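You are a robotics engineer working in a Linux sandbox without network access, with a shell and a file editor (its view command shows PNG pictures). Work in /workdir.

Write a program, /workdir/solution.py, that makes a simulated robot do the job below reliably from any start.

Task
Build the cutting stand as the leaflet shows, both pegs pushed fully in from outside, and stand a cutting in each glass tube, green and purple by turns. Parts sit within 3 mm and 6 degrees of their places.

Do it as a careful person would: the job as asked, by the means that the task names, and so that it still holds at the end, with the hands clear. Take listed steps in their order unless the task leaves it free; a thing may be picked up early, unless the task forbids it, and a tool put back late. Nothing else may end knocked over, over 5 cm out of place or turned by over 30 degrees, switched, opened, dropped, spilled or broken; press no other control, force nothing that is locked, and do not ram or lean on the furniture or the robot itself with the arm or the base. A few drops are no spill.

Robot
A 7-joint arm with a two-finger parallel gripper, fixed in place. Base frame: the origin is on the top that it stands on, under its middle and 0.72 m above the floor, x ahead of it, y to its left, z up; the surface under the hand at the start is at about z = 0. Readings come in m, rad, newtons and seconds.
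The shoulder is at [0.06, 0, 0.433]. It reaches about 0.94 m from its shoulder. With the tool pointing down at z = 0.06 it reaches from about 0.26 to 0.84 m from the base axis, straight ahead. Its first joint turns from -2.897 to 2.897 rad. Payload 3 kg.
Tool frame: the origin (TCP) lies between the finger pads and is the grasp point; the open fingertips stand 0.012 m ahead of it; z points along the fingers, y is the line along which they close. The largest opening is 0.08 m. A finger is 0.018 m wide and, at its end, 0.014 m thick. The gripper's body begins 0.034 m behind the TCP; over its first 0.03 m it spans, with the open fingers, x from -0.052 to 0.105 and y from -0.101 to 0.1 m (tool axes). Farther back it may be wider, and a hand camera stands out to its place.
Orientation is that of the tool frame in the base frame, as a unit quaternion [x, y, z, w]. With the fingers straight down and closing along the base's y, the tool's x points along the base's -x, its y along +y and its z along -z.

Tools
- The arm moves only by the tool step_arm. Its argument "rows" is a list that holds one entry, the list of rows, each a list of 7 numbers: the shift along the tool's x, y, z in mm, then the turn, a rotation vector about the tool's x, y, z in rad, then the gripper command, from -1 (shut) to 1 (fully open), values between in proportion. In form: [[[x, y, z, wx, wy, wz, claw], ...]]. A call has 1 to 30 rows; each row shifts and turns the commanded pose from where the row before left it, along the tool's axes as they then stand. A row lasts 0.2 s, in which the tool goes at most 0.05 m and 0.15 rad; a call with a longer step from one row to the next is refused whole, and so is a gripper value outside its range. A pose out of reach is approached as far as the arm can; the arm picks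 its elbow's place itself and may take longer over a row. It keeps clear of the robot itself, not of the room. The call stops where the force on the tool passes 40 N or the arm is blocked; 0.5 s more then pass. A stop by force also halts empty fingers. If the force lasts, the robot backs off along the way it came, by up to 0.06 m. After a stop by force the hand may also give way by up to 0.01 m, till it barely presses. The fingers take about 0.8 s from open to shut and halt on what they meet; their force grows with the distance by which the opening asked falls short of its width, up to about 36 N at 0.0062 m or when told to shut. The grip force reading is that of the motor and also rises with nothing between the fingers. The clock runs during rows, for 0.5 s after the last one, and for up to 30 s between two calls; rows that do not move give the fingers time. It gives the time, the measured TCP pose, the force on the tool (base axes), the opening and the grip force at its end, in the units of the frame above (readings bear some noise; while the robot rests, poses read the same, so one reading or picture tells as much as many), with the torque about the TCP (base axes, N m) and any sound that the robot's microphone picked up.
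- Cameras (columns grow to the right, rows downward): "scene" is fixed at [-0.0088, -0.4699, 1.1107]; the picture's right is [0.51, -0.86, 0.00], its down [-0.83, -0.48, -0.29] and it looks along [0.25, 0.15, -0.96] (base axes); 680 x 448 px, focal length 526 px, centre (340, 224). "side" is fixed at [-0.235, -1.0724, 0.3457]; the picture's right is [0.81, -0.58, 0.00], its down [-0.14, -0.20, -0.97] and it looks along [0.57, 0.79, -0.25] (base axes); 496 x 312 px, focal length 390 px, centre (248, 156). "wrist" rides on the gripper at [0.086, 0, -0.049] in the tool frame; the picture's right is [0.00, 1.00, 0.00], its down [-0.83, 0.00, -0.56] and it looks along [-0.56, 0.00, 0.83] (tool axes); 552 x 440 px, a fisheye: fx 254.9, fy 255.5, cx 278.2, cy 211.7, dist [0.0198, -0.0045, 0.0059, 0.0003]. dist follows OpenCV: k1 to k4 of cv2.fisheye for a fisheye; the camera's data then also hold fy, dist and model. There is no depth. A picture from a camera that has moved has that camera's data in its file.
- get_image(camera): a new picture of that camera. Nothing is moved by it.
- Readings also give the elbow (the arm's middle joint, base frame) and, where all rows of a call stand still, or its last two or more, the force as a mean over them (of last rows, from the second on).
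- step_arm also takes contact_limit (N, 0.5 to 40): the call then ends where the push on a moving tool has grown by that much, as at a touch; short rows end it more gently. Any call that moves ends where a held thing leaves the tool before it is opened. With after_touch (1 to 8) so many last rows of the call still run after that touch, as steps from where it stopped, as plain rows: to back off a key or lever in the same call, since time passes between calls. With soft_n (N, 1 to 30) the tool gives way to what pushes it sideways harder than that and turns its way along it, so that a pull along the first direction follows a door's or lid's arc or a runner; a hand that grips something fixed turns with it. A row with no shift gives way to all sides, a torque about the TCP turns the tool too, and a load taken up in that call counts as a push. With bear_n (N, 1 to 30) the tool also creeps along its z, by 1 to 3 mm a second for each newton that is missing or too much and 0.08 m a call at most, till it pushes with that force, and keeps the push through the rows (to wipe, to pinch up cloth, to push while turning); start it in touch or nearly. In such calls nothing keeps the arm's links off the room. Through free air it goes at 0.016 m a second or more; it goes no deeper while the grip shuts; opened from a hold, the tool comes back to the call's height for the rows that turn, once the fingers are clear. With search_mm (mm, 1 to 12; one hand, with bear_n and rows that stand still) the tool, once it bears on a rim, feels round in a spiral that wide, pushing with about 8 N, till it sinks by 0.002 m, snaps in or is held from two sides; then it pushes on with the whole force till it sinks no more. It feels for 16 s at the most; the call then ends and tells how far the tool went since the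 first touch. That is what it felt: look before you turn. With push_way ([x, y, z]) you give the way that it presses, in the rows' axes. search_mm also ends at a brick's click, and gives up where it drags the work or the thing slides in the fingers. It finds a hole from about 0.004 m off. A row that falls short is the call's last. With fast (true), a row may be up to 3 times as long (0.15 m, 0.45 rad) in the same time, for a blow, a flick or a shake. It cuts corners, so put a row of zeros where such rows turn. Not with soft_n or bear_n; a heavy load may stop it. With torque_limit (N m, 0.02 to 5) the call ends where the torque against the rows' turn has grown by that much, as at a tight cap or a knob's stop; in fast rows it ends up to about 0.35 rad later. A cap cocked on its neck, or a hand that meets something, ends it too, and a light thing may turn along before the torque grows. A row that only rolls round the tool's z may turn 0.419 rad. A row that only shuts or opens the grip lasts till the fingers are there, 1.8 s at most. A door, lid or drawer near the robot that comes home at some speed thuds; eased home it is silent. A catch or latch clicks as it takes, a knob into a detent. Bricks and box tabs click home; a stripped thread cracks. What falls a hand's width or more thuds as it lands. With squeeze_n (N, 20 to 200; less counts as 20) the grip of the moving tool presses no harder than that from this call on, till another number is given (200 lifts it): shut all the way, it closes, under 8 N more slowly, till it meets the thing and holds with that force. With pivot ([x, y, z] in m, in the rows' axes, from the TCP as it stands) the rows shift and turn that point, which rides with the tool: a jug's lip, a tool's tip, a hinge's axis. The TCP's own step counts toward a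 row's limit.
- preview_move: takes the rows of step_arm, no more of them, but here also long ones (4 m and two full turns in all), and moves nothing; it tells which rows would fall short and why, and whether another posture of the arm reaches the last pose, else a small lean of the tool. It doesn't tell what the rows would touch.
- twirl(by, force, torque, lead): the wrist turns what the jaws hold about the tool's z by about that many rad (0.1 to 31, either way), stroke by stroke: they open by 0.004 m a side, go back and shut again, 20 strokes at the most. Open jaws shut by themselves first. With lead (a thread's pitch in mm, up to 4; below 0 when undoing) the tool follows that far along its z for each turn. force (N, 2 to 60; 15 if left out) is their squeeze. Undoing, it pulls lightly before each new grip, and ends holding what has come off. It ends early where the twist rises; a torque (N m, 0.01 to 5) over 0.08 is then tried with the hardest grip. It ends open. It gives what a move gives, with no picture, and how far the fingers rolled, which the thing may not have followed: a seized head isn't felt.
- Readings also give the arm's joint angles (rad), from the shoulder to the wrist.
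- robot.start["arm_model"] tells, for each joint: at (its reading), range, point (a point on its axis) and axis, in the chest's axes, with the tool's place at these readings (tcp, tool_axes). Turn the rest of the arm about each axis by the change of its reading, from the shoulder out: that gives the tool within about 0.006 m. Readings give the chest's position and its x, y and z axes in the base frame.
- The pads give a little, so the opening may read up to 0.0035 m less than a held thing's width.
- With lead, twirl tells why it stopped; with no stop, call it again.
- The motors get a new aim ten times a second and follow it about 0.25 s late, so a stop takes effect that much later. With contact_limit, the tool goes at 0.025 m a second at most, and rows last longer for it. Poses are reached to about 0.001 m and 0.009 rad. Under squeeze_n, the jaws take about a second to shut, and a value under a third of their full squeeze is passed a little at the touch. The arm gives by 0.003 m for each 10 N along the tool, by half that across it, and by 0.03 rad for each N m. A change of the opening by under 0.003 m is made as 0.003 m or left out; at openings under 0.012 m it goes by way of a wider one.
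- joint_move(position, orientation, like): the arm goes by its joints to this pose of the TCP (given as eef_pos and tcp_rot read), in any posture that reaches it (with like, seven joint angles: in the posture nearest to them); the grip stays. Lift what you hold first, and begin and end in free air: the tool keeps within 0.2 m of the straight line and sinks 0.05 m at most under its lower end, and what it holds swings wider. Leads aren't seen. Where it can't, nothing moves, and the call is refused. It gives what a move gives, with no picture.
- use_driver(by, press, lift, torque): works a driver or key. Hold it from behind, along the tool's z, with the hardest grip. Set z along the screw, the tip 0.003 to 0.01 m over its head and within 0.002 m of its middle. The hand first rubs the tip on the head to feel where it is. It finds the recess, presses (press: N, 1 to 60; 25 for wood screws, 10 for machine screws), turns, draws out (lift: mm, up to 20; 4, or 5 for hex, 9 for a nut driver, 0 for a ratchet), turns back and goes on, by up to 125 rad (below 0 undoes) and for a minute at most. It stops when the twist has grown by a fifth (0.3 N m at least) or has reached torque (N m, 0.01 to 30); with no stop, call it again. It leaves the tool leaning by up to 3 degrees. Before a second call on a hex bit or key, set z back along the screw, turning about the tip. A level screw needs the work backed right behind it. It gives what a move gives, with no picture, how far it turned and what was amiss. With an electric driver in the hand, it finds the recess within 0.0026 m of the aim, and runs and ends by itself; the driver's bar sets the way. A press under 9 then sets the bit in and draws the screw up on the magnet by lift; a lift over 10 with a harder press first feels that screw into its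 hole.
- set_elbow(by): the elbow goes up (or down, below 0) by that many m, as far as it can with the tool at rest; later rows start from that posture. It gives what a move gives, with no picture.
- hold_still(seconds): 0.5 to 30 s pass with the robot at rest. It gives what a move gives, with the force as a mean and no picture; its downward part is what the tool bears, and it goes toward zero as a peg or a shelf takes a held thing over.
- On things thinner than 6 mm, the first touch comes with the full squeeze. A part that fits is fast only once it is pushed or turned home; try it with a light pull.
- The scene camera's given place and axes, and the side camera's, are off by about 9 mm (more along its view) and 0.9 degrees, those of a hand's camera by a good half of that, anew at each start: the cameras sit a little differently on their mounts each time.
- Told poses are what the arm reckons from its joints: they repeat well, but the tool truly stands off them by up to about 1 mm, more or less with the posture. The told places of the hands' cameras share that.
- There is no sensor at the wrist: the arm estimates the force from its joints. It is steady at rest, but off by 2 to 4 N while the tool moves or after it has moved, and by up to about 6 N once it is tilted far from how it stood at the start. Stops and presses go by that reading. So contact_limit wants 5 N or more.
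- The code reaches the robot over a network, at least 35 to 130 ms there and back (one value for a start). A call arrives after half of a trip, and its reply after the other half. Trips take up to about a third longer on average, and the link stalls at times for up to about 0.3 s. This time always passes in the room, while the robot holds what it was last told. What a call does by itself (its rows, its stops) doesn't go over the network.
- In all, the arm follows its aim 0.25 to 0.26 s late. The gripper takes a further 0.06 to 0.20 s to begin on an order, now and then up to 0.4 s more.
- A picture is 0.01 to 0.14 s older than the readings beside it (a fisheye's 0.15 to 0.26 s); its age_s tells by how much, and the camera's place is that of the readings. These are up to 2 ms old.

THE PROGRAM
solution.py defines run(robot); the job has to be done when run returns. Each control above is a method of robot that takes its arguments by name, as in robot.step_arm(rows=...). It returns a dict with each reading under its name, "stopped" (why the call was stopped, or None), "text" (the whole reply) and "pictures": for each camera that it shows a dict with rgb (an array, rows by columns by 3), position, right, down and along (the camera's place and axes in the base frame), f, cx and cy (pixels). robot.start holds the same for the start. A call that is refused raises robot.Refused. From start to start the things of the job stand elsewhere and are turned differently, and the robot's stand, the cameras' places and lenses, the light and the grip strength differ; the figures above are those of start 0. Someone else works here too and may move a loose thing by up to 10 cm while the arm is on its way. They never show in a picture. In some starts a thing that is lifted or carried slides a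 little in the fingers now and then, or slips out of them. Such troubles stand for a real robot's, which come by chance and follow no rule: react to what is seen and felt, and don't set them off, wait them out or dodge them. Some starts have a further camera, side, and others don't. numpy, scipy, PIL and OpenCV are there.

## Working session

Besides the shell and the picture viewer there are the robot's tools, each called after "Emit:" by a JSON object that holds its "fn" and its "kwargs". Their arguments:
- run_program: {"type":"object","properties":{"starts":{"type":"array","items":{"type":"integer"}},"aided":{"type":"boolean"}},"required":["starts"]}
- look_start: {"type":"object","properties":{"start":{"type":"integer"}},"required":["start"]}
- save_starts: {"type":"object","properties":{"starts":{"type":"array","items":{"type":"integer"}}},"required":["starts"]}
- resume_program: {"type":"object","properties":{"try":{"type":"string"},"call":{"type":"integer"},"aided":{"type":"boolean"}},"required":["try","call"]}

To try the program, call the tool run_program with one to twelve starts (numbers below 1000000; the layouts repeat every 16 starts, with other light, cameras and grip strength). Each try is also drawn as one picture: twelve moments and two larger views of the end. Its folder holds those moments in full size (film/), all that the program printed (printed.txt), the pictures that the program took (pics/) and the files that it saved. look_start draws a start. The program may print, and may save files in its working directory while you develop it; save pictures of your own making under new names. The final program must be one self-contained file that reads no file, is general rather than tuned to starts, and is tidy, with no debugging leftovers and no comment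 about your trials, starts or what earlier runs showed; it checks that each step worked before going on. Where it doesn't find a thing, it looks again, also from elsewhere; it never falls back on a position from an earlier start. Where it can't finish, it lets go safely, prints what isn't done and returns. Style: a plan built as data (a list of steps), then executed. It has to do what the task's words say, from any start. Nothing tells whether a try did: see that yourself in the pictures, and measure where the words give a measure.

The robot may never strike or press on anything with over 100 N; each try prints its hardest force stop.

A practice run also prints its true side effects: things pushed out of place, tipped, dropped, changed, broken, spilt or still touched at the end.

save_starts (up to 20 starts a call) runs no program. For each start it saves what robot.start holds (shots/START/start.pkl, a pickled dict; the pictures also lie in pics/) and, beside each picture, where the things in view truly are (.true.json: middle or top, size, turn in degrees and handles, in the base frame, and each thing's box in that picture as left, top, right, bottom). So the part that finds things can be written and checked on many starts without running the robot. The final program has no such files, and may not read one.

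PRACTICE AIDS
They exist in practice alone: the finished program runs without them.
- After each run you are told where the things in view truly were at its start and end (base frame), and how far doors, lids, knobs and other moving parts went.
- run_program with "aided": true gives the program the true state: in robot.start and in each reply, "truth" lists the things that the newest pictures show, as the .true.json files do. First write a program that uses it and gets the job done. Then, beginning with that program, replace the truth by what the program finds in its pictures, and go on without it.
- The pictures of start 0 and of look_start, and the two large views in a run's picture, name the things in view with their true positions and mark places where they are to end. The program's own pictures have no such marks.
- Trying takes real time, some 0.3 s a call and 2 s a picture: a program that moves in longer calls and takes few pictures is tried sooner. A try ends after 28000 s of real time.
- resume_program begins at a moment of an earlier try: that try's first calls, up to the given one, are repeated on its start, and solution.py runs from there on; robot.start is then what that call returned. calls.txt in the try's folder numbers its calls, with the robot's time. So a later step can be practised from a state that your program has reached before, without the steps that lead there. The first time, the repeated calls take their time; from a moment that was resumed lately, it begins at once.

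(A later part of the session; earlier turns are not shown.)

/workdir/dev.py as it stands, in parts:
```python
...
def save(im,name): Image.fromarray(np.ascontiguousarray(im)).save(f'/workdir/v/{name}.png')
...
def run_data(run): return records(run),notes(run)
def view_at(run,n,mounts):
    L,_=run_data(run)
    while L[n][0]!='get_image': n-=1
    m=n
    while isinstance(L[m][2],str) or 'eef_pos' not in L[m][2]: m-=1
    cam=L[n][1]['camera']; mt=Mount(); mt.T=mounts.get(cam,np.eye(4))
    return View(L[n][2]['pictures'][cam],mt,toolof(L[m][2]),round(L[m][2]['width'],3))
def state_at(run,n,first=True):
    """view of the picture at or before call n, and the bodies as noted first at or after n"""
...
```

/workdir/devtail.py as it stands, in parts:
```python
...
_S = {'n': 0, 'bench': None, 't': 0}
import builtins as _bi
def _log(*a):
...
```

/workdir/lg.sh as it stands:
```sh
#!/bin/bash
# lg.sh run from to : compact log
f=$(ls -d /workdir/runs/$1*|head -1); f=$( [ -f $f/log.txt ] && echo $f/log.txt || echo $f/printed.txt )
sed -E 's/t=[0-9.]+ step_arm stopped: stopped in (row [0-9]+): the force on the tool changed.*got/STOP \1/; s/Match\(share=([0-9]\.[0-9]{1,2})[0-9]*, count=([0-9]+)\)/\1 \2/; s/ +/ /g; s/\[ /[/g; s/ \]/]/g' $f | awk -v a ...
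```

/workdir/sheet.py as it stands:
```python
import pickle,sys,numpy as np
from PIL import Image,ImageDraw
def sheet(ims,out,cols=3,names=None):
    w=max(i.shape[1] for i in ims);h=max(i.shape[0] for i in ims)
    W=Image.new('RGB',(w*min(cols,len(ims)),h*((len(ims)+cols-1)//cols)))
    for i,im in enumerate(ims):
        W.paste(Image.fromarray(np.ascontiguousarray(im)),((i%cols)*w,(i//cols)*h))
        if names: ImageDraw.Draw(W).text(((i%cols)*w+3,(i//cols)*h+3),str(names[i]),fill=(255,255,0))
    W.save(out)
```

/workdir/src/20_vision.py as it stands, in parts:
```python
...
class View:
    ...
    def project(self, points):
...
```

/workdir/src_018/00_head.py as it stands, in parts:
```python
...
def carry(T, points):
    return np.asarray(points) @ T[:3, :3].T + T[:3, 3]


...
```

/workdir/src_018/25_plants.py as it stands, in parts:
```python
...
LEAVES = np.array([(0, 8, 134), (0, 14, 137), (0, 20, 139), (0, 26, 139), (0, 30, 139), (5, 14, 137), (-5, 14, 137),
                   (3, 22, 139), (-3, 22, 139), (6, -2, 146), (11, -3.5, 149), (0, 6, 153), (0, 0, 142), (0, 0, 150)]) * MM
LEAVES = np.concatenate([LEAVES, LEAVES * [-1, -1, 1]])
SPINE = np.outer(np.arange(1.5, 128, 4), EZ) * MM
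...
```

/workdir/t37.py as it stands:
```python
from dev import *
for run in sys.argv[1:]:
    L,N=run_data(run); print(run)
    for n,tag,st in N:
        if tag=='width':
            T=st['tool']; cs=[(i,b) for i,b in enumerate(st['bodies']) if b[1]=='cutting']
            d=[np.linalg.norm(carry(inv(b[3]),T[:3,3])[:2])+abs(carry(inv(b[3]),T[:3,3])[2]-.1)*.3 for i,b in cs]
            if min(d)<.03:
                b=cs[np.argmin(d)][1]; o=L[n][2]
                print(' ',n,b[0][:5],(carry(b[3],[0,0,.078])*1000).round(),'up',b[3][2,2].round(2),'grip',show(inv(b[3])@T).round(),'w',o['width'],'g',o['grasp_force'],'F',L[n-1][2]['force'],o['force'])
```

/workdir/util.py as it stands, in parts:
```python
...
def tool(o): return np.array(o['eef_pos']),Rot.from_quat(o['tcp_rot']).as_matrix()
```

Emit:
{"fn": "run_program", "kwargs": {"starts": [0,1,4,5,7,8,9,14]}}

```text
start 0: the program ran to its end; ended at 2236 s after 1243 calls; force stops 1, the hardest at 40 N; side effects: none; picture: runs/024_start0/film.png
truly, at the start (base frame, m): cutting stand base middle [0.212, -0.216, 0.011], turned -61.0 degrees; stand end middle [0.382, 0.046, 0.067], turned -90.0 degrees; cross peg middle [0.185, 0.048, 0.015], turned 119.0 degrees; stand end middle [0.302, 0.046, 0.067], turned -90.0 degrees; cross peg middle [0.23, 0.048, 0.015], turned 119.0 degrees; lower rail middle [0.298, 0.136, 0.02], turned 0.0 degrees; top rail middle [0.298, 0.223, 0.02], turned 0.0 degrees; glass tube middle [0.215, -0.44, 0.066], turned -90.0 degrees; mint cutting middle [0.332, -0.44, 0.086], turned -90.0 degrees; glass tube middle [0.215, -0.49, 0.066], turned -90.0 degrees; inch plant cutting middle [0.436, -0.568, 0.013], turned -71.0 degrees; glass tube middle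 [0.215, -0.54, 0.066], turned -90.0 degrees; mint cutting middle [0.332, -0.49, 0.086], turned -90.0 degrees; glass tube middle [0.215, -0.59, 0.066], turned -90.0 degrees; inch plant cutting middle [0.24, -0.696, 0.008], turned 79.0 degrees; glass tube middle [0.215, -0.64, 0.066], turned -90.0 degrees
truly, at the end (base frame, m): cutting stand base middle [0.254, -0.203, 0.011], turned -85.0 degrees; stand end middle [0.264, -0.32, 0.063], turned -85.0 degrees; cross peg middle [0.264, -0.323, 0.106], turned 80.0 degrees; stand end middle [0.243, -0.085, 0.063], turned -85.0 degrees; cross peg middle [-0.035, -0.547, 0.007], turned 30.0 degrees; lower rail middle [0.254, -0.203, 0.051], turned -85.0 degrees; top rail middle [0.254, -0.203, 0.093], turned -85.0 degrees; glass tube middle [0.215, -0.44, 0.066], turned -90.0 degrees; mint cutting middle [0.332, -0.44, 0.086], turned -90.0 degrees; glass tube middle [0.215, -0.49, 0.066], turned -90.0 degrees; inch plant cutting middle [0.436, -0.568, 0.013], turned -71.0 degrees; glass tube middle [0.215, -0.54, 0.066], turned -90.0 degrees; mint cutting middle [0.332, -0.49, 0.086], turned -90.0 degrees; glass tube middle [0.215, -0.59, 0.066], turned -90.0 degrees; inch plant cutting middle [0.24, -0.696, 0.008], turned 79.0 degrees; glass tube middle [0.215, -0.64, 0.066], turned -90.0 degrees
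6 messages; last: peg fully in its end: the peg can't be brought to its place | Not done: peg fully in its end; tube 1 in the stand; tube 2 in the stand; tube 3 in the st real 2458

start 1: the program ran to its end; ended at 1604 s after 908 calls; force stops 0; side effects: none; picture: runs/024_start1/film.png
truly, at the start (base frame, m): cutting stand base middle [0.556, 0.071, 0.011], turned 50.0 degrees; stand end middle [0.293, -0.028, 0.067], turned 32.0 degrees; cross peg middle [0.396, -0.196, 0.015], turned -119.0 degrees; stand end middle [0.335, -0.096, 0.067], turned 32.0 degrees; cross peg middle [0.372, -0.158, 0.015], turned -119.0 degrees; lower rail middle [0.261, -0.148, 0.02], turned 122.0 degrees; top rail middle [0.187, -0.194, 0.02], turned 122.0 degrees; glass tube middle [0.689, 0.216, 0.066], turned 45.0 degrees; mint cutting middle [0.545, 0.285, 0.009], turned 15.0 degrees; glass tube middle [0.725, 0.251, 0.066], turned 45.0 degrees; inch plant cutting middle [0.652, 0.485, 0.011], turned -51.0 degrees; glass tube middle [0.76, 0.287, 0.066], turned 45.0 degrees; mint cutting middle [0.642, 0.334, 0.086], turned 45.0 degrees; glass tube middle [0.795, 0.322, 0.066], turned 45.0 degrees; inch plant cutting middle [0.697, 0.424, 0.056], turned -171.0 degrees; glass tube middle [0.831, 0.357, 0.066], turned 45.0 degrees
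truly, at the end (base frame, m): cutting stand base middle [0.555, 0.069, 0.011], turned 51.0 degrees; stand end middle [0.479, -0.022, 0.063], turned 51.0 degrees; cross peg middle [0.63, 0.162, 0.106], turned 69.0 degrees; stand end middle [0.629, 0.161, 0.063], turned -129.0 degrees; cross peg middle [0.476, -0.026, 0.106], turned 169.0 degrees; lower rail middle [0.554, 0.069, 0.051], turned -129.0 degrees; top rail middle [0.554, 0.069, 0.093], turned -129.0 degrees; glass tube middle [0.555, 0.068, 0.075], turned 159.0 degrees; mint cutting middle [0.551, 0.068, 0.102], turned 61.0 degrees; glass tube middle [0.606, 0.131, 0.075], turned -23.0 degrees; inch plant cutting middle [0.577, 0.099, 0.102], turned 34.0 degrees; glass tube middle [0.58, 0.1, 0.075], turned -129.0 degrees; mint cutting middle [0.604, 0.128, 0.102], turned -121.0 degrees; glass tube middle [0.529, 0.038, 0.075], turned 50.0 degrees; inch plant cutting middle [0.532, 0.033, 0.103], turned -60.0 degrees; glass tube middle [0.503, 0.007, 0.075], turned -62.0 degrees
solution.py:2380: UserWarning: Gimbal lock detected. Setting third angle to zero since it is not possible to uniquely determine all angles.
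  put = self.bring(step.part, seat_of(step, kind, self.base.T))
5 messages; last: purple cutting in tube 4: the cutting doesn't go down its tube | The stand is built, with a cutting in each tube. real 2398

start 4: the program ran to its end; ended at 1085 s after 594 calls; force stops 0; side effects: none; picture: runs/024_start4/film.png
truly, at the start (base frame, m): cutting stand base middle [0.334, 0.34, 0.011], turned 100.0 degrees; stand end middle [0.185, 0.098, 0.067], turned 92.0 degrees; cross peg middle [0.382, 0.103, 0.015], turned -59.0 degrees; stand end middle [0.265, 0.101, 0.067], turned 92.0 degrees; cross peg middle [0.337, 0.102, 0.015], turned -59.0 degrees; lower rail middle [0.272, 0.011, 0.02], turned -178.0 degrees; top rail middle [0.275, -0.076, 0.02], turned -178.0 degrees; glass tube middle [0.335, 0.59, 0.066], turned 90.0 degrees; mint cutting middle [0.226, 0.624, 0.071], turned -142.0 degrees; glass tube middle [0.335, 0.64, 0.066], turned 90.0 degrees; inch plant cutting middle [0.136, 0.747, 0.012], turned -63.0 degrees; glass tube middle [0.335, 0.69, 0.066], turned 90.0 degrees; mint cutting middle [0.221, 0.642, 0.086], turned 93.0 degrees; glass tube middle [0.335, 0.74, 0.066], turned 90.0 degrees; inch plant cutting middle [0.218, 0.789, 0.086], turned 90.0 degrees; glass tube middle [0.335, 0.79, 0.066], turned 90.0 degrees
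truly, at the end (base frame, m): cutting stand base middle [0.331, 0.348, 0.011], turned 99.0 degrees; stand end middle [0.349, 0.231, 0.063], turned 99.0 degrees; cross peg middle [0.314, 0.467, 0.106], turned -137.0 degrees; stand end middle [0.314, 0.465, 0.063], turned 99.0 degrees; cross peg middle [0.349, 0.229, 0.106], turned -82.0 degrees; lower rail middle [0.332, 0.348, 0.051], turned -81.0 degrees; top rail middle [0.331, 0.348, 0.093], turned -81.0 degrees; glass tube middle [0.325, 0.388, 0.075], turned 87.0 degrees; mint cutting middle [0.345, 0.266, 0.102], turned 85.0 degrees; glass tube middle [0.331, 0.349, 0.075], turned 23.0 degrees; inch plant cutting middle [0.322, 0.388, 0.102], turned -131.0 degrees; glass tube middle [0.319, 0.428, 0.075], turned -35.0 degrees; mint cutting middle [0.316, 0.429, 0.102], turned -70.0 degrees; glass tube middle [0.338, 0.309, 0.075], turned -49.0 degrees; inch plant cutting middle [0.334, 0.309, 0.102], turned 98.0 degrees; glass tube middle [0.344, 0.269, 0.075], turned 129.0 degrees
solution.py:2380: UserWarning: Gimbal lock detected. Setting third angle to zero since it is not possible to uniquely determine all angles.
  put = self.bring(step.part, seat_of(step, kind, self.base.T))
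1 messages; last: The stand is built, with a cutting in each tube. real 1535

start 5: the program ran to its end; ended at 1388 s after 852 calls; force stops 0; side effects: none; picture: runs/024_start5/film.png
truly, at the start (base frame, m): cutting stand base middle [0.409, -0.316, 0.011], turned -1.0 degrees; stand end middle [0.187, -0.194, 0.067], turned 1.0 degrees; cross peg middle [0.189, -0.391, 0.015], turned -150.0 degrees; stand end middle [0.188, -0.274, 0.067], turned 1.0 degrees; cross peg middle [0.188, -0.346, 0.015], turned -150.0 degrees; lower rail middle [0.098, -0.281, 0.02], turned 91.0 degrees; top rail middle [0.011, -0.282, 0.02], turned 91.0 degrees; glass tube middle [0.64, -0.335, 0.066], turned 0.0 degrees; mint cutting middle [0.59, -0.231, 0.014], turned 22.0 degrees; glass tube middle [0.69, -0.335, 0.066], turned 0.0 degrees; inch plant cutting middle [0.789, -0.218, 0.086], turned 0.0 degrees; glass tube middle [0.74, -0.335, 0.066], turned 0.0 degrees; mint cutting middle [0.639, -0.135, 0.014], turned -106.0 degrees; glass tube middle [0.79, -0.335, 0.066], turned 0.0 degrees; inch plant cutting middle [0.839, -0.218, 0.086], turned 0.0 degrees; glass tube middle [0.84, -0.335, 0.066], turned 0.0 degrees
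truly, at the end (base frame, m): cutting stand base middle [0.404, -0.317, 0.011], turned -1.0 degrees; stand end middle [0.286, -0.315, 0.063], turned -1.0 degrees; cross peg middle [0.524, -0.319, 0.106], turned -2.0 degrees; stand end middle [0.522, -0.319, 0.063], turned -1.0 degrees; cross peg middle [0.279, -0.315, 0.106], turned 178.0 degrees; lower rail middle [0.403, -0.317, 0.051], turned 179.0 degrees; top rail middle [0.404, -0.317, 0.093], turned 179.0 degrees; glass tube middle [0.404, -0.318, 0.075], turned -121.0 degrees; mint cutting middle [0.487, -0.316, 0.102], turned 26.0 degrees; glass tube middle [0.484, -0.319, 0.075], turned -44.0 degrees; inch plant cutting middle [0.441, -0.314, 0.102], turned 84.0 degrees; glass tube middle [0.443, -0.318, 0.075], turned 166.0 degrees; mint cutting middle [0.401, -0.32, 0.102], turned -110.0 degrees; glass tube middle [0.363, -0.317, 0.075], turned 111.0 degrees; inch plant cutting middle [0.362, -0.314, 0.102], turned 153.0 degrees; glass tube middle [0.324, -0.316, 0.075], turned 81.0 degrees
solution.py:2380: UserWarning: Gimbal lock detected. Setting third angle to zero since it is not possible to uniquely determine all angles.
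  put = self.bring(step.part, seat_of(step, kind, self.base.T))
10 messages; last: purple cutting in tube 4: no way to take the purple cutting | Not done: purple cutting in tube 4 real 1838

start 7: the program ran to its end; ended at 488 s after 302 calls; force stops 0; side effects: cs tube3 is still touched; picture: runs/024_start7/film.png
truly, at the start (base frame, m): cutting stand base middle [0.346, 0.054, 0.011], turned -139.0 degrees; stand end middle [0.613, 0.14, 0.067], turned -137.0 degrees; cross peg middle [0.48, 0.286, 0.015], turned 72.0 degrees; stand end middle [0.559, 0.199, 0.067], turned -137.0 degrees; cross peg middle [0.511, 0.253, 0.015], turned 72.0 degrees; lower rail middle [0.621, 0.264, 0.02], turned -47.0 degrees; top rail middle [0.685, 0.323, 0.02], turned -47.0 degrees; glass tube middle [0.194, -0.12, 0.066], turned -135.0 degrees; mint cutting middle [0.36, -0.255, 0.013], turned -139.0 degrees; glass tube middle [0.158, -0.156, 0.066], turned -135.0 degrees; inch plant cutting middle [0.171, -0.309, 0.086], turned -135.0 degrees; glass tube middle [0.123, -0.191, 0.066], turned -135.0 degrees; mint cutting middle [0.305, -0.313, 0.013], turned 174.0 degrees; glass tube middle [0.088, -0.226, 0.066], turned -135.0 degrees; inch plant cutting middle [0.1, -0.327, 0.013], turned 129.0 degrees; glass tube middle [0.053, -0.262, 0.066], turned -135.0 degrees
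truly, at the end (base frame, m): cutting stand base middle [0.371, 0.072, 0.011], turned -121.0 degrees; stand end middle [0.432, 0.173, 0.063], turned -121.0 degrees; cross peg middle [0.433, 0.175, 0.106], turned 46.0 degrees; stand end middle [0.311, -0.029, 0.063], turned -121.0 degrees; cross peg middle [0.309, -0.031, 0.106], turned 45.0 degrees; lower rail middle [0.371, 0.072, 0.051], turned 59.0 degrees; top rail middle [0.371, 0.072, 0.093], turned 59.0 degrees; glass tube middle [0.194, -0.12, 0.066], turned -135.0 degrees; mint cutting middle [0.36, -0.255, 0.013], turned -139.0 degrees; glass tube middle [0.158, -0.156, 0.066], turned -135.0 degrees; inch plant cutting middle [0.171, -0.309, 0.086], turned -135.0 degrees; glass tube middle [0.123, -0.191, 0.066], turned -135.0 degrees; mint cutting middle [0.305, -0.313, 0.013], turned 174.0 degrees; glass tube middle [0.088, -0.226, 0.164], turned -135.0 degrees; inch plant cutting middle [0.1, -0.327, 0.013], turned 129.0 degrees; glass tube middle [0.053, -0.262, 0.066], turned -135.0 degrees
11 messages; last: tube 5 in the stand: no free way for the arm | _Rec(robot))
    ~~~~^^^^^^^^^^^^^
  File "solution.py", line 2518, in run
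    failed = work_through(stage, builder)
  File "solution.py", line 2502, in work_through
    checkpoint(builder, step)  # dev
    ~~~~~~~~~~^^^^^^^^^^^^^^^
  File "solution.py", line 2551, in checkpoint
    if len(_OUT) > _CAP: raise RuntimeError('cap')
                         ^^^^^^^^^^^^^^^^^^^^^^^^^
RuntimeError: cap
 real 730

start 8: the program ran to its end; ended at 819 s after 480 calls; force stops 0; side effects: none; picture: runs/024_start8/film.png
truly, at the start (base frame, m): cutting stand base middle [0.22, -0.108, 0.011], turned -103.0 degrees; stand end middle [0.352, 0.122, 0.067], turned -86.0 degrees; cross peg middle [0.156, 0.11, 0.015], turned 123.0 degrees; stand end middle [0.272, 0.117, 0.067], turned -86.0 degrees; cross peg middle [0.201, 0.113, 0.015], turned 123.0 degrees; lower rail middle [0.262, 0.206, 0.02], turned 4.0 degrees; top rail middle [0.256, 0.293, 0.02], turned 4.0 degrees; glass tube middle [0.215, -0.34, 0.066], turned -90.0 degrees; mint cutting middle [0.315, -0.283, 0.01], turned -68.0 degrees; glass tube middle [0.215, -0.39, 0.066], turned -90.0 degrees; inch plant cutting middle [0.332, -0.49, 0.086], turned -90.0 degrees; glass tube middle [0.215, -0.44, 0.066], turned -90.0 degrees; mint cutting middle [0.448, -0.414, 0.014], turned 142.0 degrees; glass tube middle [0.215, -0.49, 0.066], turned -90.0 degrees; inch plant cutting middle [0.363, -0.581, 0.013], turned 107.0 degrees; glass tube middle [0.215, -0.54, 0.066], turned -90.0 degrees
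truly, at the end (base frame, m): cutting stand base middle [0.248, -0.139, 0.011], turned -115.0 degrees; stand end middle [0.198, -0.246, 0.063], turned -115.0 degrees; cross peg middle [0.197, -0.248, 0.106], turned -115.0 degrees; stand end middle [0.299, -0.033, 0.063], turned -115.0 degrees; cross peg middle [0.3, -0.03, 0.106], turned 77.0 degrees; lower rail middle [0.249, -0.139, 0.051], turned 65.0 degrees; top rail middle [0.249, -0.14, 0.093], turned -115.0 degrees; glass tube middle [0.249, -0.14, 0.075], turned -133.0 degrees; mint cutting middle [0.315, -0.283, 0.01], turned -68.0 degrees; glass tube middle [0.214, -0.493, 0.066], turned -6.0 degrees; inch plant cutting middle [0.332, -0.49, 0.086], turned -90.0 degrees; glass tube middle [0.231, -0.175, 0.075], turned -114.0 degrees; mint cutting middle [0.448, -0.414, 0.014], turned 142.0 degrees; glass tube middle [0.284, -0.067, 0.075], turned 179.0 degrees; inch plant cutting middle [0.363, -0.582, 0.013], turned 107.0 degrees; glass tube middle [0.214, -0.212, 0.075], turned -86.0 degrees
10 messages; last: tube 4 in the stand: no free way for the arm | Not done: tube 4 in the stand; green cutting in tube 1; purple cutting in tube 2; green cu real 1226

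start 9: the program ran to its end; ended at 1827 s after 1146 calls; force stops 0; side effects: none; picture: runs/024_start9/film.png
truly, at the start (base frame, m): cutting stand base middle [0.339, 0.368, 0.011], turned 106.0 degrees; stand end middle [0.2, 0.138, 0.067], turned 94.0 degrees; cross peg middle [0.396, 0.149, 0.015], turned -57.0 degrees; stand end middle [0.279, 0.143, 0.067], turned 94.0 degrees; cross peg middle [0.351, 0.147, 0.015], turned -57.0 degrees; lower rail middle [0.29, 0.054, 0.02], turned -176.0 degrees; top rail middle [0.296, -0.033, 0.02], turned -176.0 degrees; glass tube middle [0.335, 0.59, 0.066], turned 90.0 degrees; mint cutting middle [0.22, 0.553, 0.011], turned 76.0 degrees; glass tube middle [0.335, 0.64, 0.066], turned 90.0 degrees; inch plant cutting middle [0.221, 0.738, 0.086], turned 91.0 degrees; glass tube middle [0.335, 0.69, 0.066], turned 90.0 degrees; mint cutting middle [0.132, 0.661, 0.013], turned 131.0 degrees; glass tube middle [0.335, 0.74, 0.066], turned 90.0 degrees; inch plant cutting middle [0.267, 0.789, 0.039], turned -163.0 degrees; glass tube middle [0.335, 0.79, 0.066], turned 90.0 degrees
truly, at the end (base frame, m): cutting stand base middle [0.337, 0.374, 0.011], turned 106.0 degrees; stand end middle [0.37, 0.261, 0.063], turned 106.0 degrees; cross peg middle [0.304, 0.491, 0.106], turned 106.0 degrees; stand end middle [0.305, 0.488, 0.063], turned 106.0 degrees; cross peg middle [0.371, 0.259, 0.106], turned 116.0 degrees; lower rail middle [0.338, 0.374, 0.051], turned -74.0 degrees; top rail middle [0.338, 0.375, 0.093], turned -74.0 degrees; glass tube middle [0.338, 0.375, 0.075], turned -149.0 degrees; mint cutting middle [0.354, 0.292, 0.102], turned 121.0 degrees; glass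 tube middle [0.326, 0.413, 0.075], turned 91.0 degrees; inch plant cutting middle [0.323, 0.415, 0.102], turned 146.0 degrees; glass tube middle [0.314, 0.452, 0.075], turned 33.0 degrees; mint cutting middle [0.342, 0.377, 0.102], turned -142.0 degrees; glass tube middle [0.349, 0.336, 0.075], turned -28.0 degrees; inch plant cutting middle [0.344, 0.337, 0.102], turned 108.0 degrees; glass tube middle [0.36, 0.297, 0.075], turned 151.0 degrees
8 messages; last: purple cutting in tube 4: the purple cutting is nowhere to be seen | Not done: purple cutting in tube 4 real 2118

start 14: the program ran to its end; ended at 2148 s after 1176 calls; force stops 0; side effects: none; picture: runs/024_start14/film.png
truly, at the start (base frame, m): cutting stand base middle [0.337, 0.39, 0.011], turned 65.0 degrees; stand end middle [0.227, 0.131, 0.067], turned 85.0 degrees; cross peg middle [0.423, 0.112, 0.015], turned -66.0 degrees; stand end middle [0.306, 0.124, 0.067], turned 85.0 degrees; cross peg middle [0.378, 0.116, 0.015], turned -66.0 degrees; lower rail middle [0.303, 0.034, 0.02], turned 175.0 degrees; top rail middle [0.295, -0.053, 0.02], turned 175.0 degrees; glass tube middle [0.335, 0.59, 0.066], turned 90.0 degrees; mint cutting middle [0.213, 0.55, 0.013], turned 81.0 degrees; glass tube middle [0.335, 0.64, 0.066], turned 90.0 degrees; inch plant cutting middle [0.218, 0.739, 0.086], turned 90.0 degrees; glass tube middle [0.335, 0.69, 0.066], turned 90.0 degrees; mint cutting middle [0.218, 0.64, 0.086], turned 90.0 degrees; glass tube middle [0.335, 0.74, 0.066], turned 90.0 degrees; inch plant cutting middle [0.05, 0.758, 0.008], turned -125.0 degrees; glass tube middle [0.335, 0.79, 0.066], turned 90.0 degrees
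truly, at the end (base frame, m): cutting stand base middle [0.335, 0.386, 0.011], turned 66.0 degrees; stand end middle [0.286, 0.278, 0.063], turned 66.0 degrees; cross peg middle [0.384, 0.495, 0.106], turned 66.0 degrees; stand end middle [0.383, 0.493, 0.063], turned -114.0 degrees; cross peg middle [0.283, 0.273, 0.106], turned -88.0 degrees; lower rail middle [0.334, 0.386, 0.051], turned -114.0 degrees; top rail middle [0.335, 0.386, 0.093], turned 66.0 degrees; glass tube middle [0.368, 0.458, 0.075], turned -153.0 degrees; mint cutting middle [0.303, 0.31, 0.102], turned 149.0 degrees; glass tube middle [0.351, 0.422, 0.075], turned 13.0 degrees; inch plant cutting middle [0.321, 0.35, 0.102], turned 70.0 degrees; glass tube middle [0.319, 0.349, 0.075], turned -7.0 degrees; mint cutting middle [0.365, 0.46, 0.102], turned 96.0 degrees; glass tube middle [0.334, 0.386, 0.075], turned -105.0 degrees; inch plant cutting middle [0.348, 0.425, 0.102], turned 107.0 degrees; glass tube middle [0.301, 0.313, 0.075], turned 111.0 degrees
10 messages; last: purple cutting in tube 4: the purple cutting is nowhere to be seen | Not done: purple cutting in tube 4 real 2722
```

```bash
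cd /workdir && sed -i 's/^import builtins as _bi/import builtins as _bi, warnings as _w; _w.simplefilter("ignore", UserWarning)/' devtail.py && for s in 0 1 4 5 7 8 9 14; do echo "--- $s"; ./lg.sh 024_start$s | grep -B1 '^!!' | grep -v '^--' | cut -c1-130 | awk '/^!!/{print p, $0} {if (match($0,/\[[0-9]+\]/)) p=substr($0,RSTART,RLENGTH)}' | head -12; done; ./lg.sh 024_start1 | tail -42 | cut -c1-140
```

```text
--- 0
[480] !! peg fully in its end: the peg can't be brought to its place
[670] !! peg fully in its end: the peg can't be brought to its place
[861] !! peg fully in its end: the peg can't be brought to its place
[1050] !! peg fully in its end: the peg can't be brought to its place
[1240] !! peg fully in its end: the peg can't be brought to its place
[1240] !! Not done: peg fully in its end; tube 1 in the stand; tube 2 in the stand; tube 3 in the stand; tube 4 in the stand; tube 5 in t
--- 1
[554] !! tube 5 in the stand: the tube doesn't go in
[567] !! tube 5 in the stand: the tube doesn't go in
[575] !! tube 5 in the stand: the tube doesn't go in
[768] !! purple cutting in tube 4: the cutting doesn't go down its tube
[908] !! The stand is built, with a cutting in each tube.
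--- 4
[594] !! The stand is built, with a cutting in each tube.
--- 5
[358] !! tube 5 in the stand: the tube isn't where it was
[472] !! purple cutting in tube 2: the cutting doesn't go down its tube
[475] !! green cutting in tube 3: the part in the hand was lost on the way
[475] !! purple cutting in tube 4: the purple cutting slipped out of the fingers
[596] !! green cutting in tube 3: the cutting doesn't go down its tube
[659] !! purple cutting in tube 4: the purple cutting doesn't show on the stand
[840] !! purple cutting in tube 4: the purple cutting isn't where it was
[852] !! purple cutting in tube 4: no way to take the purple cutting
[852] !! purple cutting in tube 4: no way to take the purple cutting
[852] !! Not done: purple cutting in tube 4
--- 7
[300] !! tube 1 in the stand: no free way for the arm
[302] !! tube 2 in the stand: no free way for the arm
[302] !! tube 3 in the stand: no free way for the arm
[302] !! tube 4 in the stand: no free way for the arm
[302] !! tube 5 in the stand: no free way for the arm
[302] !! tube 1 in the stand: no free way for the arm
[302] !! tube 2 in the stand: no free way for the arm
[302] !! tube 3 in the stand: no free way for the arm
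[302] !! tube 4 in the stand: no free way for the arm
[302] !! tube 5 in the stand: no free way for the arm
[302] !! Traceback (most recent call last):
--- 8
[205] !! peg fully in its end: no free way for the arm
[253] !! peg fully in its end: the peg doesn't go in
[285] !! peg fully in its end: the base has moved
[327] !! peg fully in its end: the hand is caught
[449] !! tube 4 in the stand: no free way for the arm
[469] !! tube 4 in the stand: no free way for the arm
[471] !! tube 4 in the stand: no free way for the arm
[471] !! tube 4 in the stand: no free way for the arm
[471] !! tube 4 in the stand: no free way for the arm
[478] !! Not done: tube 4 in the stand; green cutting in tube 1; purple cutting in tube 2; green cutting in tube 3; purple cutting in tu
--- 9
[547] !! green cutting in tube 5: the part in the hand was lost on the way
[547] !! green cutting in tube 5: the green cutting slipped out of the fingers
[651] !! purple cutting in tube 4: the purple cutting doesn't show on the stand
[852] !! purple cutting in tube 4: the purple cutting is nowhere to be seen
[950] !! purple cutting in tube 4: the purple cutting is nowhere to be seen
[1048] !! purple cutting in tube 4: the purple cutting is nowhere to be seen
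[1146] !! purple cutting in tube 4: the purple cutting is nowhere to be seen
[1146] !! Not done: purple cutting in tube 4
--- 14
[122] !! top rail on the ends: the top rail slipped out of the fingers
[322] !! tube 5 in the stand: the tube doesn't go in
[333] !! tube 5 in the stand: the tube doesn't go in
[341] !! tube 5 in the stand: the tube doesn't go in
[600] !! purple cutting in tube 4: the purple cutting doesn't show on the stand
[876] !! purple cutting in tube 4: the purple cutting is nowhere to be seen
[976] !! purple cutting in tube 4: the purple cutting is nowhere to be seen
[1077] !! purple cutting in tube 4: the purple cutting is nowhere to be seen
[1176] !! purple cutting in tube 4: the purple cutting is nowhere to be seen
[1176] !! Not done: purple cutting in tube 4
[857] stand 0.85 491 False [553.47 70.23 20.75 0.06 0.12 50.54] lean -0.0
[857] sight purple cutting Match(share=np.float64(0.6060606060606061), count=33) [-2. -1.91 -4.12 -2.99 3.42 -35.1]
[860] stand 0.82 474 False [553.52 70.13 20.15 -0.05 0.09 50.49] lean 0.0
[860] sight purple cutting Match(share=np.float64(0.5606060606060606), count=66) [-2.38 -0.5 2.34 -2.94 -2.54 -35.79]
[860] === step peg fully in its end t 1527.6 cpu 150
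[863] stand 0.81 208 False [553.31 69.92 20.19 0.07 0.03 50.51] lean 0.0
[863] sight peg 0.69 17 [-0.26 -0.11 0. -0.88 0.02 -0.08]
[863] peg out 0.26203436692359694
[863] === step peg fully in its end t 1531.2 cpu 151
[866] stand 0.82 193 False [553.95 68.89 20.59 -0.22 -0. 50.63] lean 0.0
[866] sight peg 0.67 21 [-0.1 0.23 -0.01 0.49 0.09 -0.85]
[866] peg out 0.09505235000777101
[866] === step green cutting in tube 1 t 1535.5 cpu 152
[869] stand 0.85 598 False [553.44 69.36 20.15 0. 0.07 50.59] lean -0.0
[869] sight green cutting Match(share=np.float64(0.6), count=30) [-5.02 4.19 12.5 5.38 7.19 -18.95]
[872] stand 0.77 550 False [553.9 69.51 19.65 -0.07 -0.07 50.67] lean -0.0
[872] sight green cutting Match(share=np.float64(0.5606060606060606), count=66) [-3.93 -4.31 0.75 -3.67 5.12 -16.02]
[872] === step purple cutting in tube 2 t 1545.1 cpu 154
[875] stand 0.85 642 False [553.68 69.43 19.99 -0.04 0.06 50.7] lean 0.0
[875] sight purple cutting Match(share=np.float64(0.5833333333333334), count=36) [-8.3 -2.05 9.08 2.35 8.53 7.66]
[879] stand 0.84 424 False [554.76 69.07 20.16 -0.41 -0.14 50.8] lean -0.0
[879] sight purple cutting Match(share=np.float64(0.41935483870967744), count=62) [-6.37 -2.22 0.92 -4.28 5.78 -26.33]
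[883] stand 0.83 170 False [553.73 69.47 20.34 -0.13 0.07 50.65] lean -0.0
[883] sight purple cutting Match(share=np.float64(0.6880733944954128), count=109) [-11.01 0.96 1.68 -2.9 8.81 -20.79]
[883] === step green cutting in tube 3 t 1561.2 cpu 156
[887] stand 0.78 531 False [553.46 69.75 20.13 0.19 -0.13 50.71] lean 0.0
[887] sight green cutting Match(share=np.float64(0.5526315789473685), count=38) [-5.5 -5.4 8.09 -0.42 -6.89 -91.66]
[891] stand 0.83 540 False [553.6 69.41 20. -0.13 -0.09 50.68] lean 0.0
[891] sight green cutting Match(share=np.float64(0.5692307692307692), count=65) [0.16 -6.24 1.21 -5.74 -5.12 -36.99]
[891] === step purple cutting in tube 4 t 1575.3 cpu 158
[894] stand 0.86 628 False [553.77 69.3 19.67 -0.03 0.06 50.69] lean -0.0
[894] sight purple cutting Match(share=np.float64(0.5428571428571428), count=35) [-9.48 -1.76 7.7 -10.89 -4.91 -95.22]
[898] stand 0.78 328 False [553.51 70.42 19.96 -0.01 -0.16 50.68] lean 0.0
[898] sight purple cutting Match(share=np.float64(0.4918032786885246), count=61) [-3.55 -0.35 1.93 -3.56 -2.06 -39.73]
[902] stand 0.82 163 False [553.69 69.3 20.41 -0.05 -0.09 50.59] lean 0.0
[902] sight purple cutting Match(share=np.float64(0.6666666666666666), count=108) [10.61 -1.68 1.57 -0.48 -6.49 -37.03]
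[902] === step green cutting in tube 5 t 1589.7 cpu 161
[905] stand 0.86 592 False [553.5 69.43 19.83 -0.02 0.06 50.6] lean 0.0
[905] sight green cutting Match(share=np.float64(0.6470588235294118), count=34) [-1.1 -0.9 7.91 -1.34 -0.09 53.01]
[908] stand 0.69 281 False [554.25 69.48 19.88 -0.11 -0.03 50.45] lean -0.0
[908] sight green cutting Match(share=np.float64(0.6724137931034483), count=58) [14.06 -6.83 3.82 -11.86 -0.6 62.78]
!! The stand is built, with a cutting in each tube.
```

```bash
cd /workdir && cat ov.py && python ov.py 024_start1 c150,110,410,330 z2 k3 866 raw 866 863 raw 879 raw 898 raw 908
```

```text
from dev import *
run=sys.argv[1]; ims=[]; zoom=2; crop=None; cols=2; raw=False
for a in sys.argv[2:]:
    if a[0]=='z': zoom=int(a[1:]); continue
    if a[0]=='c': crop=list(map(int,a[1:].split(','))); continue
    if a[0]=='k': cols=int(a[1:]); continue
    if a=='raw': raw=not raw; continue
    if a[0]=='@': run=a[1:]; continue
    v,B=state_at(run,int(a))
    sh=[b for b in B if b.kind in('base','end','rail','peg','tube','cutting','board','tray')]
    im=np.ascontiguousarray(draw(v,[] if raw else sh,[b for b in B if b not in sh],zoom,gain=min(2.5,110/np.median(v.rgb)),crop=crop))
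    cv2.putText(im,a,(8,25),0,.8,(255,255,0),2); ims.append(im)
save(tile(ims,cols),'ov')
```

View /workdir/v/ov.png

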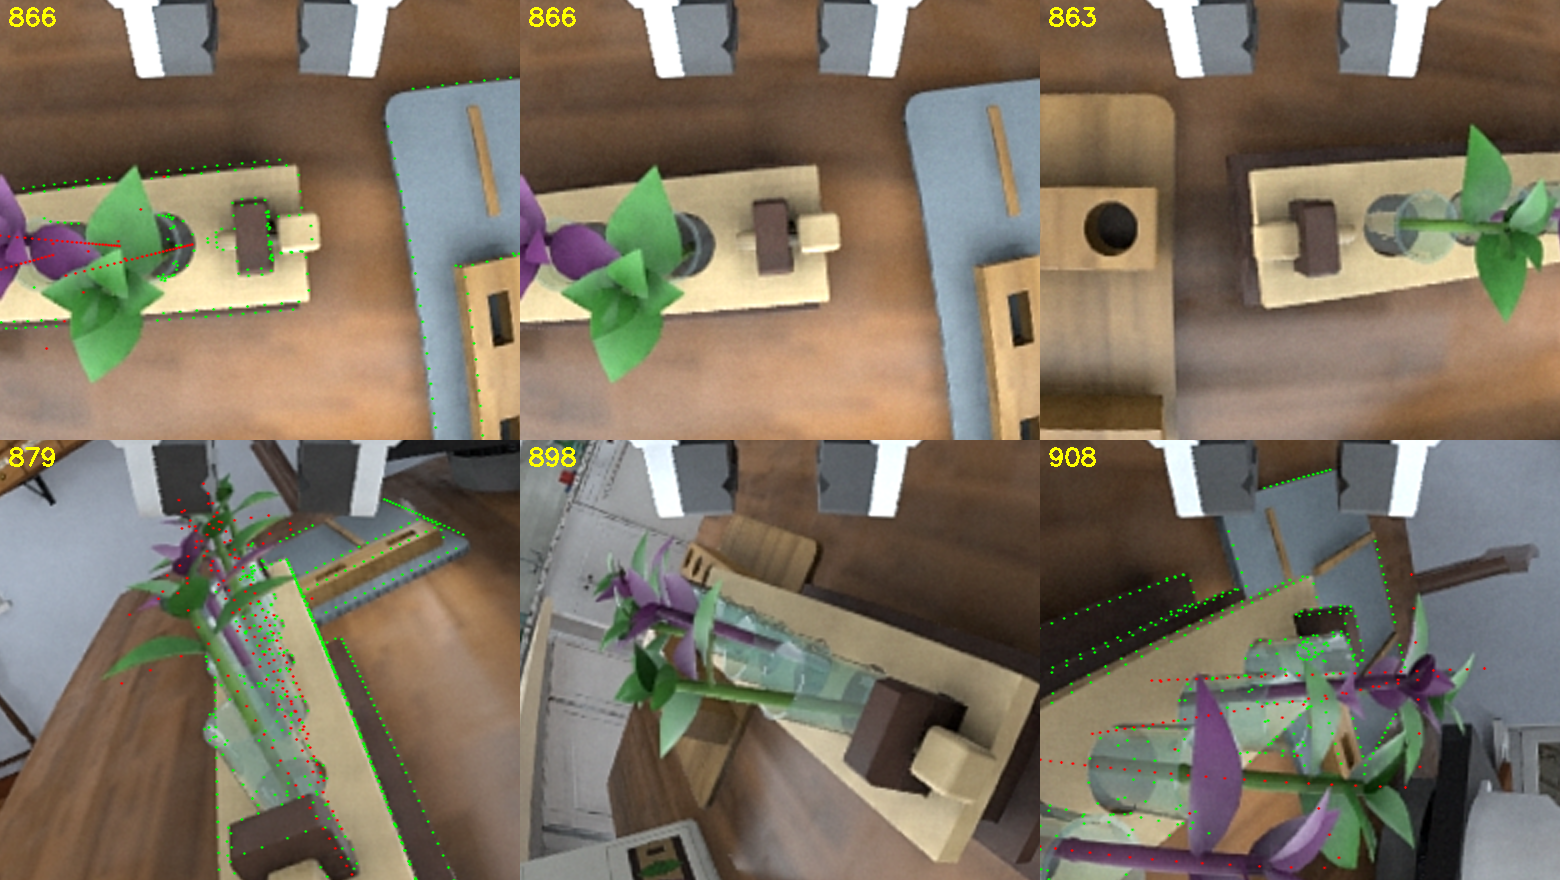

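```bash
cd /workdir && sed -i 's/; s\/ +\/ \/g;/; s\/Match\\(share=np.float64\\(([0-9]\\.[0-9]{1,2})[0-9]*\\), count=([0-9]+)\\)\/\\1 \\2\/; s\/ +\/ \/g;/' lg.sh; ./lg.sh 024_start1 745 770 | cut -c1-120; echo; ./lg.sh 024_start5 450 476 | cut -c1-120; echo; ./lg.sh 024_start5 575 597 | cut -c1-120; echo;  ./lg.sh 024_start9 535 548 | cut -c1-150
```

```text
[750] held 0.92 49 [-2.13 1.71 2.03 9.65 -3.16 -0.04]
[750] stand 0.0 0 False [553.73 70.03 20.14 -0.02 0.1 50.42] lean -0.0
[751] gate 100.28352883137663 tip 0 [0. 0. 0.]
[752] land [0.14 0.39]
[754] held 0.63 49 [-2.2 0.92 0.47 7.61 -5.64 0.52]
[754] stand 0.0 0 False [553.73 70.03 20.14 -0.02 0.1 50.42] lean 0.0
[754] before [0.09 4.29 0.9]
[755] land [0.1 0.14]
[757] held 0.61 49 [-1.41 -0.15 0.27 0.73 -5.35 0.61]
[757] stand 0.0 0 False [553.73 70.03 20.14 -0.02 0.1 50.42] lean 0.0
[757] before [0.18 -0.76 -0.96]
 [758] STOP row 2 touch F=[-0.9, 0.5, 0.7]
[761] held 0.61 49 [-0.67 -0.52 1.34 -3.5 -5.48 1.08]
[761] stand 0.0 0 False [553.73 70.03 20.14 -0.02 0.1 50.42] lean 0.0
[761] inside [-0.51 0.3 -2.48]
[761] gate 100.28352883137663 tip 0 [0. 0. 0.]
[762] land [-0.08 -0.17]
[764] held 0.87 52 [-5.5 0.72 2.81 3.81 -3.68 0.56]
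[764] stand 0.0 0 False [553.73 70.03 20.14 -0.02 0.1 50.42] lean 0.0
[764] before [-0.07 -2.13 4.41]
[767] held 0.87 53 [-5.34 0.68 2.97 4.34 -3.89 0.59]
[767] stand 0.69 35 False [553.07 70.32 20.03 0.03 0.03 50.46] lean -0.0
[767] inside [0.44 -2.12 -15.4]
 [768] STOP row 3 touch F=[-2.1, 1.7, 0.8]
!! purple cutting in tube 4: the cutting doesn't go down its tube
[768] === step green cutting in tube 5 t 1373.6 cpu 139

[450] width 0.0036 squeeze 13.7 off [0.26 0.3 -0.43 0.01 0.01 -0.11]
[458] held 0.95 58 [5.79 0.31 2.83 3.04 -4.79 1.68]
[458] stand 0.87 37 False [403.99 -317.71 21.51 0.02 0.07 -0.71] lean 0.0
[459] gate 91.8023153500138 tip 0 [0. 0. 0.]
[460] land [-0.32 0.13]
[462] held 0.92 49 [1.61 0.01 2.24 -0.22 -0.46 -0.11]
[462] stand 0.79 127 False [403.5 -317.95 21.56 -0.03 0.01 -0.66] lean 0.0
[462] before [-4.63 -4.37 3.64]
[463] land [0.13 -0.1]
[465] held 0.92 64 [-0.32 -0.26 3.68 -0.39 -6.65 -0.41]
[465] stand 0.74 116 False [403.91 -317.63 21.49 -0. 0.07 -0.61] lean 0.0
[465] before [10.33 9.07 1.9]
[466] land [0.13 -0.07]
[468] held 0.83 48 [0.86 0.24 1.09 1.7 2.42 1.06]
[468] stand 0.79 148 False [403.51 -317.7 21.52 -0.01 -0.02 -0.71] lean -0.0
[468] before [-14.47 -13.78 1.58]
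[471] held 0.84 49 [1.43 -0.33 1.28 -2.61 1.93 -1.26]
[471] stand 0.82 237 False [403.66 -317.38 21.49 0.04 -0.04 -0.76] lean 0.0
[471] inside [-14.39 -12.81 -19.15]
 [472] STOP row 2 touch F=[0.3, 1.6, 3.1]
!! purple cutting in tube 2: the cutting doesn't go down its tube
[472] === step green cutting in tube 3 t 780.3 cpu 92
 [475] STOP the held thing left the tool; the commanded pose is now the measured one F=[-0.1, 0.0, -1.1]
!! green cutting in tube 3: the part in the hand was lost on the way
[475] === step purple cutting in tube 4 t 788.7 cpu 92
!! purple cutting in tube 4: the purple cutting slipped out of the fingers
[475] === step green cutting in tube 5 t 788.7 cpu 92

[575] recognise green cutting 0.97 46 [-0.48 0.28 0.35 0.2 0.23 -0.62]
[575] take green cutting True 5.7 [7.5 -0.25 116. -178.11 90. 0.]
[579] recognise green cutting 1.0 45 [-0.1 -0.06 -0.07 -0.08 0.08 -0.08]
[581] width 0.0036 squeeze 10.2 off [-0.14 0.47 -0.47 -0.25 0.12 0.16]
[588] held 0.99 78 [-1.22 0.91 1.11 6.53 -0.88 -0.13]
[588] stand 0.0 0 False [403.51 -317.68 21.77 -0.13 -0.01 -0.78] lean 0.0
[589] gate 100.61342635420456 tip 0 [0. 0. 0.]
[590] land [0.14 0.22]
[592] held 0.98 63 [-1.02 0.79 1.74 6.67 -1.93 -0.04]
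[592] stand 0.0 0 False [403.51 -317.68 21.77 -0.13 -0.01 -0.78] lean 0.0
[592] before [-0.12 2.89 0.25]
[595] held 0.97 66 [1.06 0.62 2.98 4.1 -4.99 -0.47]
[595] stand 0.78 31 False [403.17 -317.67 21.17 0.01 -0.04 -1.22] lean 0.0
[595] inside [-0.08 10.28 -20.6]
 [596] STOP row 6 touch F=[-0.2, 1.9, 4.8]
!! green cutting in tube 3: the cutting doesn't go down its tube
[596] === step purple cutting in tube 4 t 988.1 cpu 110

[538] recognise green cutting 0.97 46 [2.38 0.61 1.35 0.25 -0.67 6.04]
[538] take green cutting True 2.4 [-3.6 -1.85 110.87 -180. 75. -152.75]
[542] recognise green cutting 1.0 46 [0.02 -0.16 -0.04 -0.07 0.01 -0.01]
[544] width 0.0044 squeeze 5.4 off [0.08 0.11 0.14 -0.26 -0.12 -0.13]
 [547] STOP the held thing left the tool; the commanded pose is now the measured one F=[-0.3, 0.2, -0.8]
!! green cutting in tube 5: the part in the hand was lost on the way
[547] === step green cutting in tube 5 t 908.2 cpu 101
!! green cutting in tube 5: the green cutting slipped out of the fingers
[547] === step green cutting in tube 5 t 908.2 cpu 101
```

```bash
cd /workdir && ./lg.sh 024_start1 530 600 | cut -c1-140 | grep -v "land"; python t37.py 024_start1 024_start4 024_start5 024_start9 024_start14 2>&1 | cut -c1-150 | head -5; for s in 1 4 5 9 14; do ./lg.sh 024_start$s | grep "width 0.00" | awk '{printf "%.1f/%.0f ", $3*1000,$5}'; echo; done
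```

```text
[531] held 0.87 41 [-0.02 0.14 0.13 -0.02 0.16 -0.05]
[531] stand 0.78 338 False [554.24 69.3 20.6 -0.21 0.05 50.51] lean -0.0
[531] before [-0.14 -0.11 0.55]
 [532] STOP row 9 touch F=[-1.4, 0.2, 1.4]
[532] short -1.254628694238747
[535] stand 0.77 387 False [554.13 69.02 20.46 -0.23 0.11 50.55] lean 0.0
[535] sight tube 0.78 16 [-0.09 -0.17 -0.15 0.19 -0.1 -0.]
[535] === step tube 5 in the stand t 844.7 cpu 100
[535] take tube True 0.9 [0. 0. 102. 180. 30. 165.]
[539] recognise tube 0.70 23 [2.15 -1.18 0.24 -0.24 0.23 -0.]
[541] width 0.0251 squeeze 22.5 off [0.29 0.56 0.06 0.36 -0.01 -0.01]
[547] held 0.69 56 [2.67 0.91 3.38 0.17 -5.39 -0.26]
[547] stand 0.68 373 False [552.74 69.27 19.66 0.32 0.2 50.63] lean 0.0
 [549] STOP row 5 touch F=[-1.5, 1.0, 1.2]
[551] held 0.8 50 [2.9 0.98 4.01 0.1 -5.36 -0.22]
[551] stand 0.63 366 False [553.9 69.19 19.79 -0.13 0.22 50.65] lean 0.0
[551] before [-0.41 -0.04 9.77]
 [552] STOP row 1 touch F=[-1.5, -0.5, 0.8]
[552] short 93.47419222466021
[553] short 91.65817076780816
[554] short 90.0597538534697
!! tube 5 in the stand: the tube doesn't go in
[554] === step tube 5 in the stand t 909.1 cpu 102
[559] held 0.6 51 [3.18 0.8 3.72 0.26 -5.49 -0.31]
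[559] stand 0.66 396 False [552.63 68.15 20.8 -0.04 0.19 50.54] lean 0.0
 [561] STOP row 5 touch F=[-1.4, 1.8, 3.3]
[563] held 0.63 50 [2.78 0.97 3.94 0.16 -5.36 -0.25]
[563] stand 0.65 365 False [553.08 68.73 20.33 -0.12 0.2 50.57] lean -0.0
[563] before [-0.43 0.28 13.76]
 [564] STOP row 1 touch F=[-1.6, 0.6, 4.0]
[564] short 98.7605632042261
 [565] STOP row 2: it sank and bears again, or is held from two sides; the commanded pose is now the measured one F=[-2.4, 1.1, 2.0]
[565] short 90.25247705811331
[566] short 89.05481494496303
[567] short 87.76380174303073
!! tube 5 in the stand: the tube doesn't go in
[567] === step tube 5 in the stand t 960.7 cpu 104
[571] held 0.59 56 [2.81 1.12 3.27 0.25 -5.47 -0.31]
 [573] STOP row 8 touch F=[-1.7, 0.3, -0.2]
[573] short 48.464743011404245
[574] short 47.17126165819322
[575] short 46.9734229308045
!! tube 5 in the stand: the tube doesn't go in
[575] === step tube 5 in the stand t 1007.6 cpu 104
[579] held 0.72 51 [2.96 0.31 3.63 -0.11 -5.44 -0.11]
 [581] STOP row 8 touch F=[-1.9, 0.5, -1.4]
[581] short 43.97216713533992
 [582] STOP row 2: it sank and bears again, or is held from two sides; the commanded pose is now the measured one F=[-2.0, 1.1, 0.1]
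[582] short 6.818910589077462
[583] short 6.677295715078868
[584] short 6.691663387392851
[593] candidate tube 0.77 0.82 49 [687.02 219.99 10.63 -0.34 -0.34 -165.29]
[593] candidate tube 0.8 0.85 48 [689.15 220.12 6.65 0.12 0.25 -82.5]
[593] candidate tube 0.8 0.85 48 [689.15 220.12 6.65 0.22 0.16 -52.5]
[593] candidate tube 0.8 0.85 48 [689.15 220.12 6.65 0.27 0.02 -22.5]
[593] candidate tube 0.8 0.85 48 [689.15 220.12 6.65 0.25 -0.12 7.5]
[593] candidate tube 0.8 0.85 48 [689.15 220.12 6.65 0.16 -0.22 37.5]
[593] candidate tube 0.8 0.85 48 [689.15 220.12 6.65 0.02 -0.27 67.5]
[593] candidate tube 0.8 0.85 48 [689.15 220.12 6.65 -0.12 -0.25 97.5]
[593] candidate tube 0.8 0.85 48 [689.15 220.12 6.65 -0.22 -0.16 127.5]
[593] candidate tube 0.8 0.85 48 [689.15 220.12 6.65 -0.27 -0.02 157.5]
[593] candidate tube 0.8 0.85 48 [689.15 220.12 6.65 -0.25 0.12 -172.5]
[593] candidate tube 0.8 0.85 48 [689.15 220.12 6.65 -0.16 0.22 -142.5]
[593] candidate tube 0.8 0.85 48 [689.15 220.12 6.65 -0.02 0.27 -112.5]
[593] search tube True [689.15 220.12 6.65 0.12 0.25 -82.5]
[593] take tube True 0.2 [0. 0. 102. -180. 0. -135.]
[596] recognise tube 0.87 30 [-0.16 -0.25 0.05 -0.22 -0.08 -0.]
[598] width 0.0243 squeeze 22.7 off [0.04 -0.12 -0. 0.04 -0.02 -0.05]
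024_start1
  625 green [641. 337.  84.] up 1.0 grip [  -5.   -0.  112. -179.   60. -169.] w 0.0034 g 12.6 F [-2.4, 0.2, 2.5] [-1.6, 0.8, 3.0]
  664 purpl [651. 488.  10.] up 0.14 grip [  10.   -4.  116. -180.  -59.  156.] w 0.0038 g 11.9 F [-2.2, 0.6, 1.7] [-2.2, 1.0, 2.3]
  703 green [543. 287.   9.] up 0.09 grip [ -10.    2.  112. -180.   75.  171.] w 0.0034 g 10.0 F [-2.3, 1.1, 1.2] [-2.4, 1.0, 1.4]
  743 purpl [699. 427.  54.] up -0.44 grip [ -7.  -3. 116. -37.  90.  -8.] w 0.0034 g 13.3 F [-2.4, 0.5, 1.4] [-2.3, 0.5, 1.6]
3.4/13 3.8/12 3.4/10 3.4/13 3.4/11 3.4/13 
3.5/11 3.9/12 3.9/12 3.9/11 3.7/9 
3.8/15 3.6/14 3.6/9 3.6/10 3.6/10 3.6/10 3.6/13 
4.0/6 4.0/6 4.0/4 4.0/7 4.0/4 4.4/5 4.0/5 
3.9/9 3.6/8 3.9/9 4.2/10 4.2/11 3.9/9 3.9/11 
```

```bash
cd /workdir && cat > t41.py <<'EOF'
from dev import *
run=sys.argv[1]; top=[]; bot=[]
L,N=run_data(run)
for n in map(int,sys.argv[2:]):
    _,B=state_at(run,n); st=[x for x in N if x[0]>=n][0][2]
    c=[b for b in B if b.par=='hand'][0]
    for k,out in((n-1,top),(n,bot)):
        v=view_at(run,k,st['mounts']); z=2 if out is top else 4
        im=cv2.resize(np.clip(v.rgb*min(2.5,110/np.median(v.rgb)),0,255).astype(np.uint8),None,fx=z,fy=z,interpolation=cv2.INTER_CUBIC)
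        for T,col in((v.tool@c.T,(255,0,0)),(v.tool@st['anchor'],(0,255,255))):
            for u in (v.project(carry(T,np.concatenate([SPINE[::6],LEAVES[::4]])))+.5)*z-.5: cv2.circle(im,tuple(int(x*16) for x in u),18,col,-1,cv2.LINE_AA,4)
        mid=(v.project(carry(v.tool@c.T,[0,0,.09 if out is top else .07]))*z).astype(int); h=250 if out is top else 150
        im=cv2.copyMakeBorder(im,h,h,150,150,cv2.BORDER_CONSTANT)
        im=np.ascontiguousarray(im[mid[1]:mid[1]+2*h,mid[0]:mid[0]+300][::-1,::-1]); cv2.putText(im,str(n),(8,25),0,.8,(255,255,0),2); out.append(im)
save(np.vstack([np.hstack(top),np.hstack(bot)]),'ov')
EOF
python t41.py 024_start5 458 462 465 468 595
```

```text
(no output)
```

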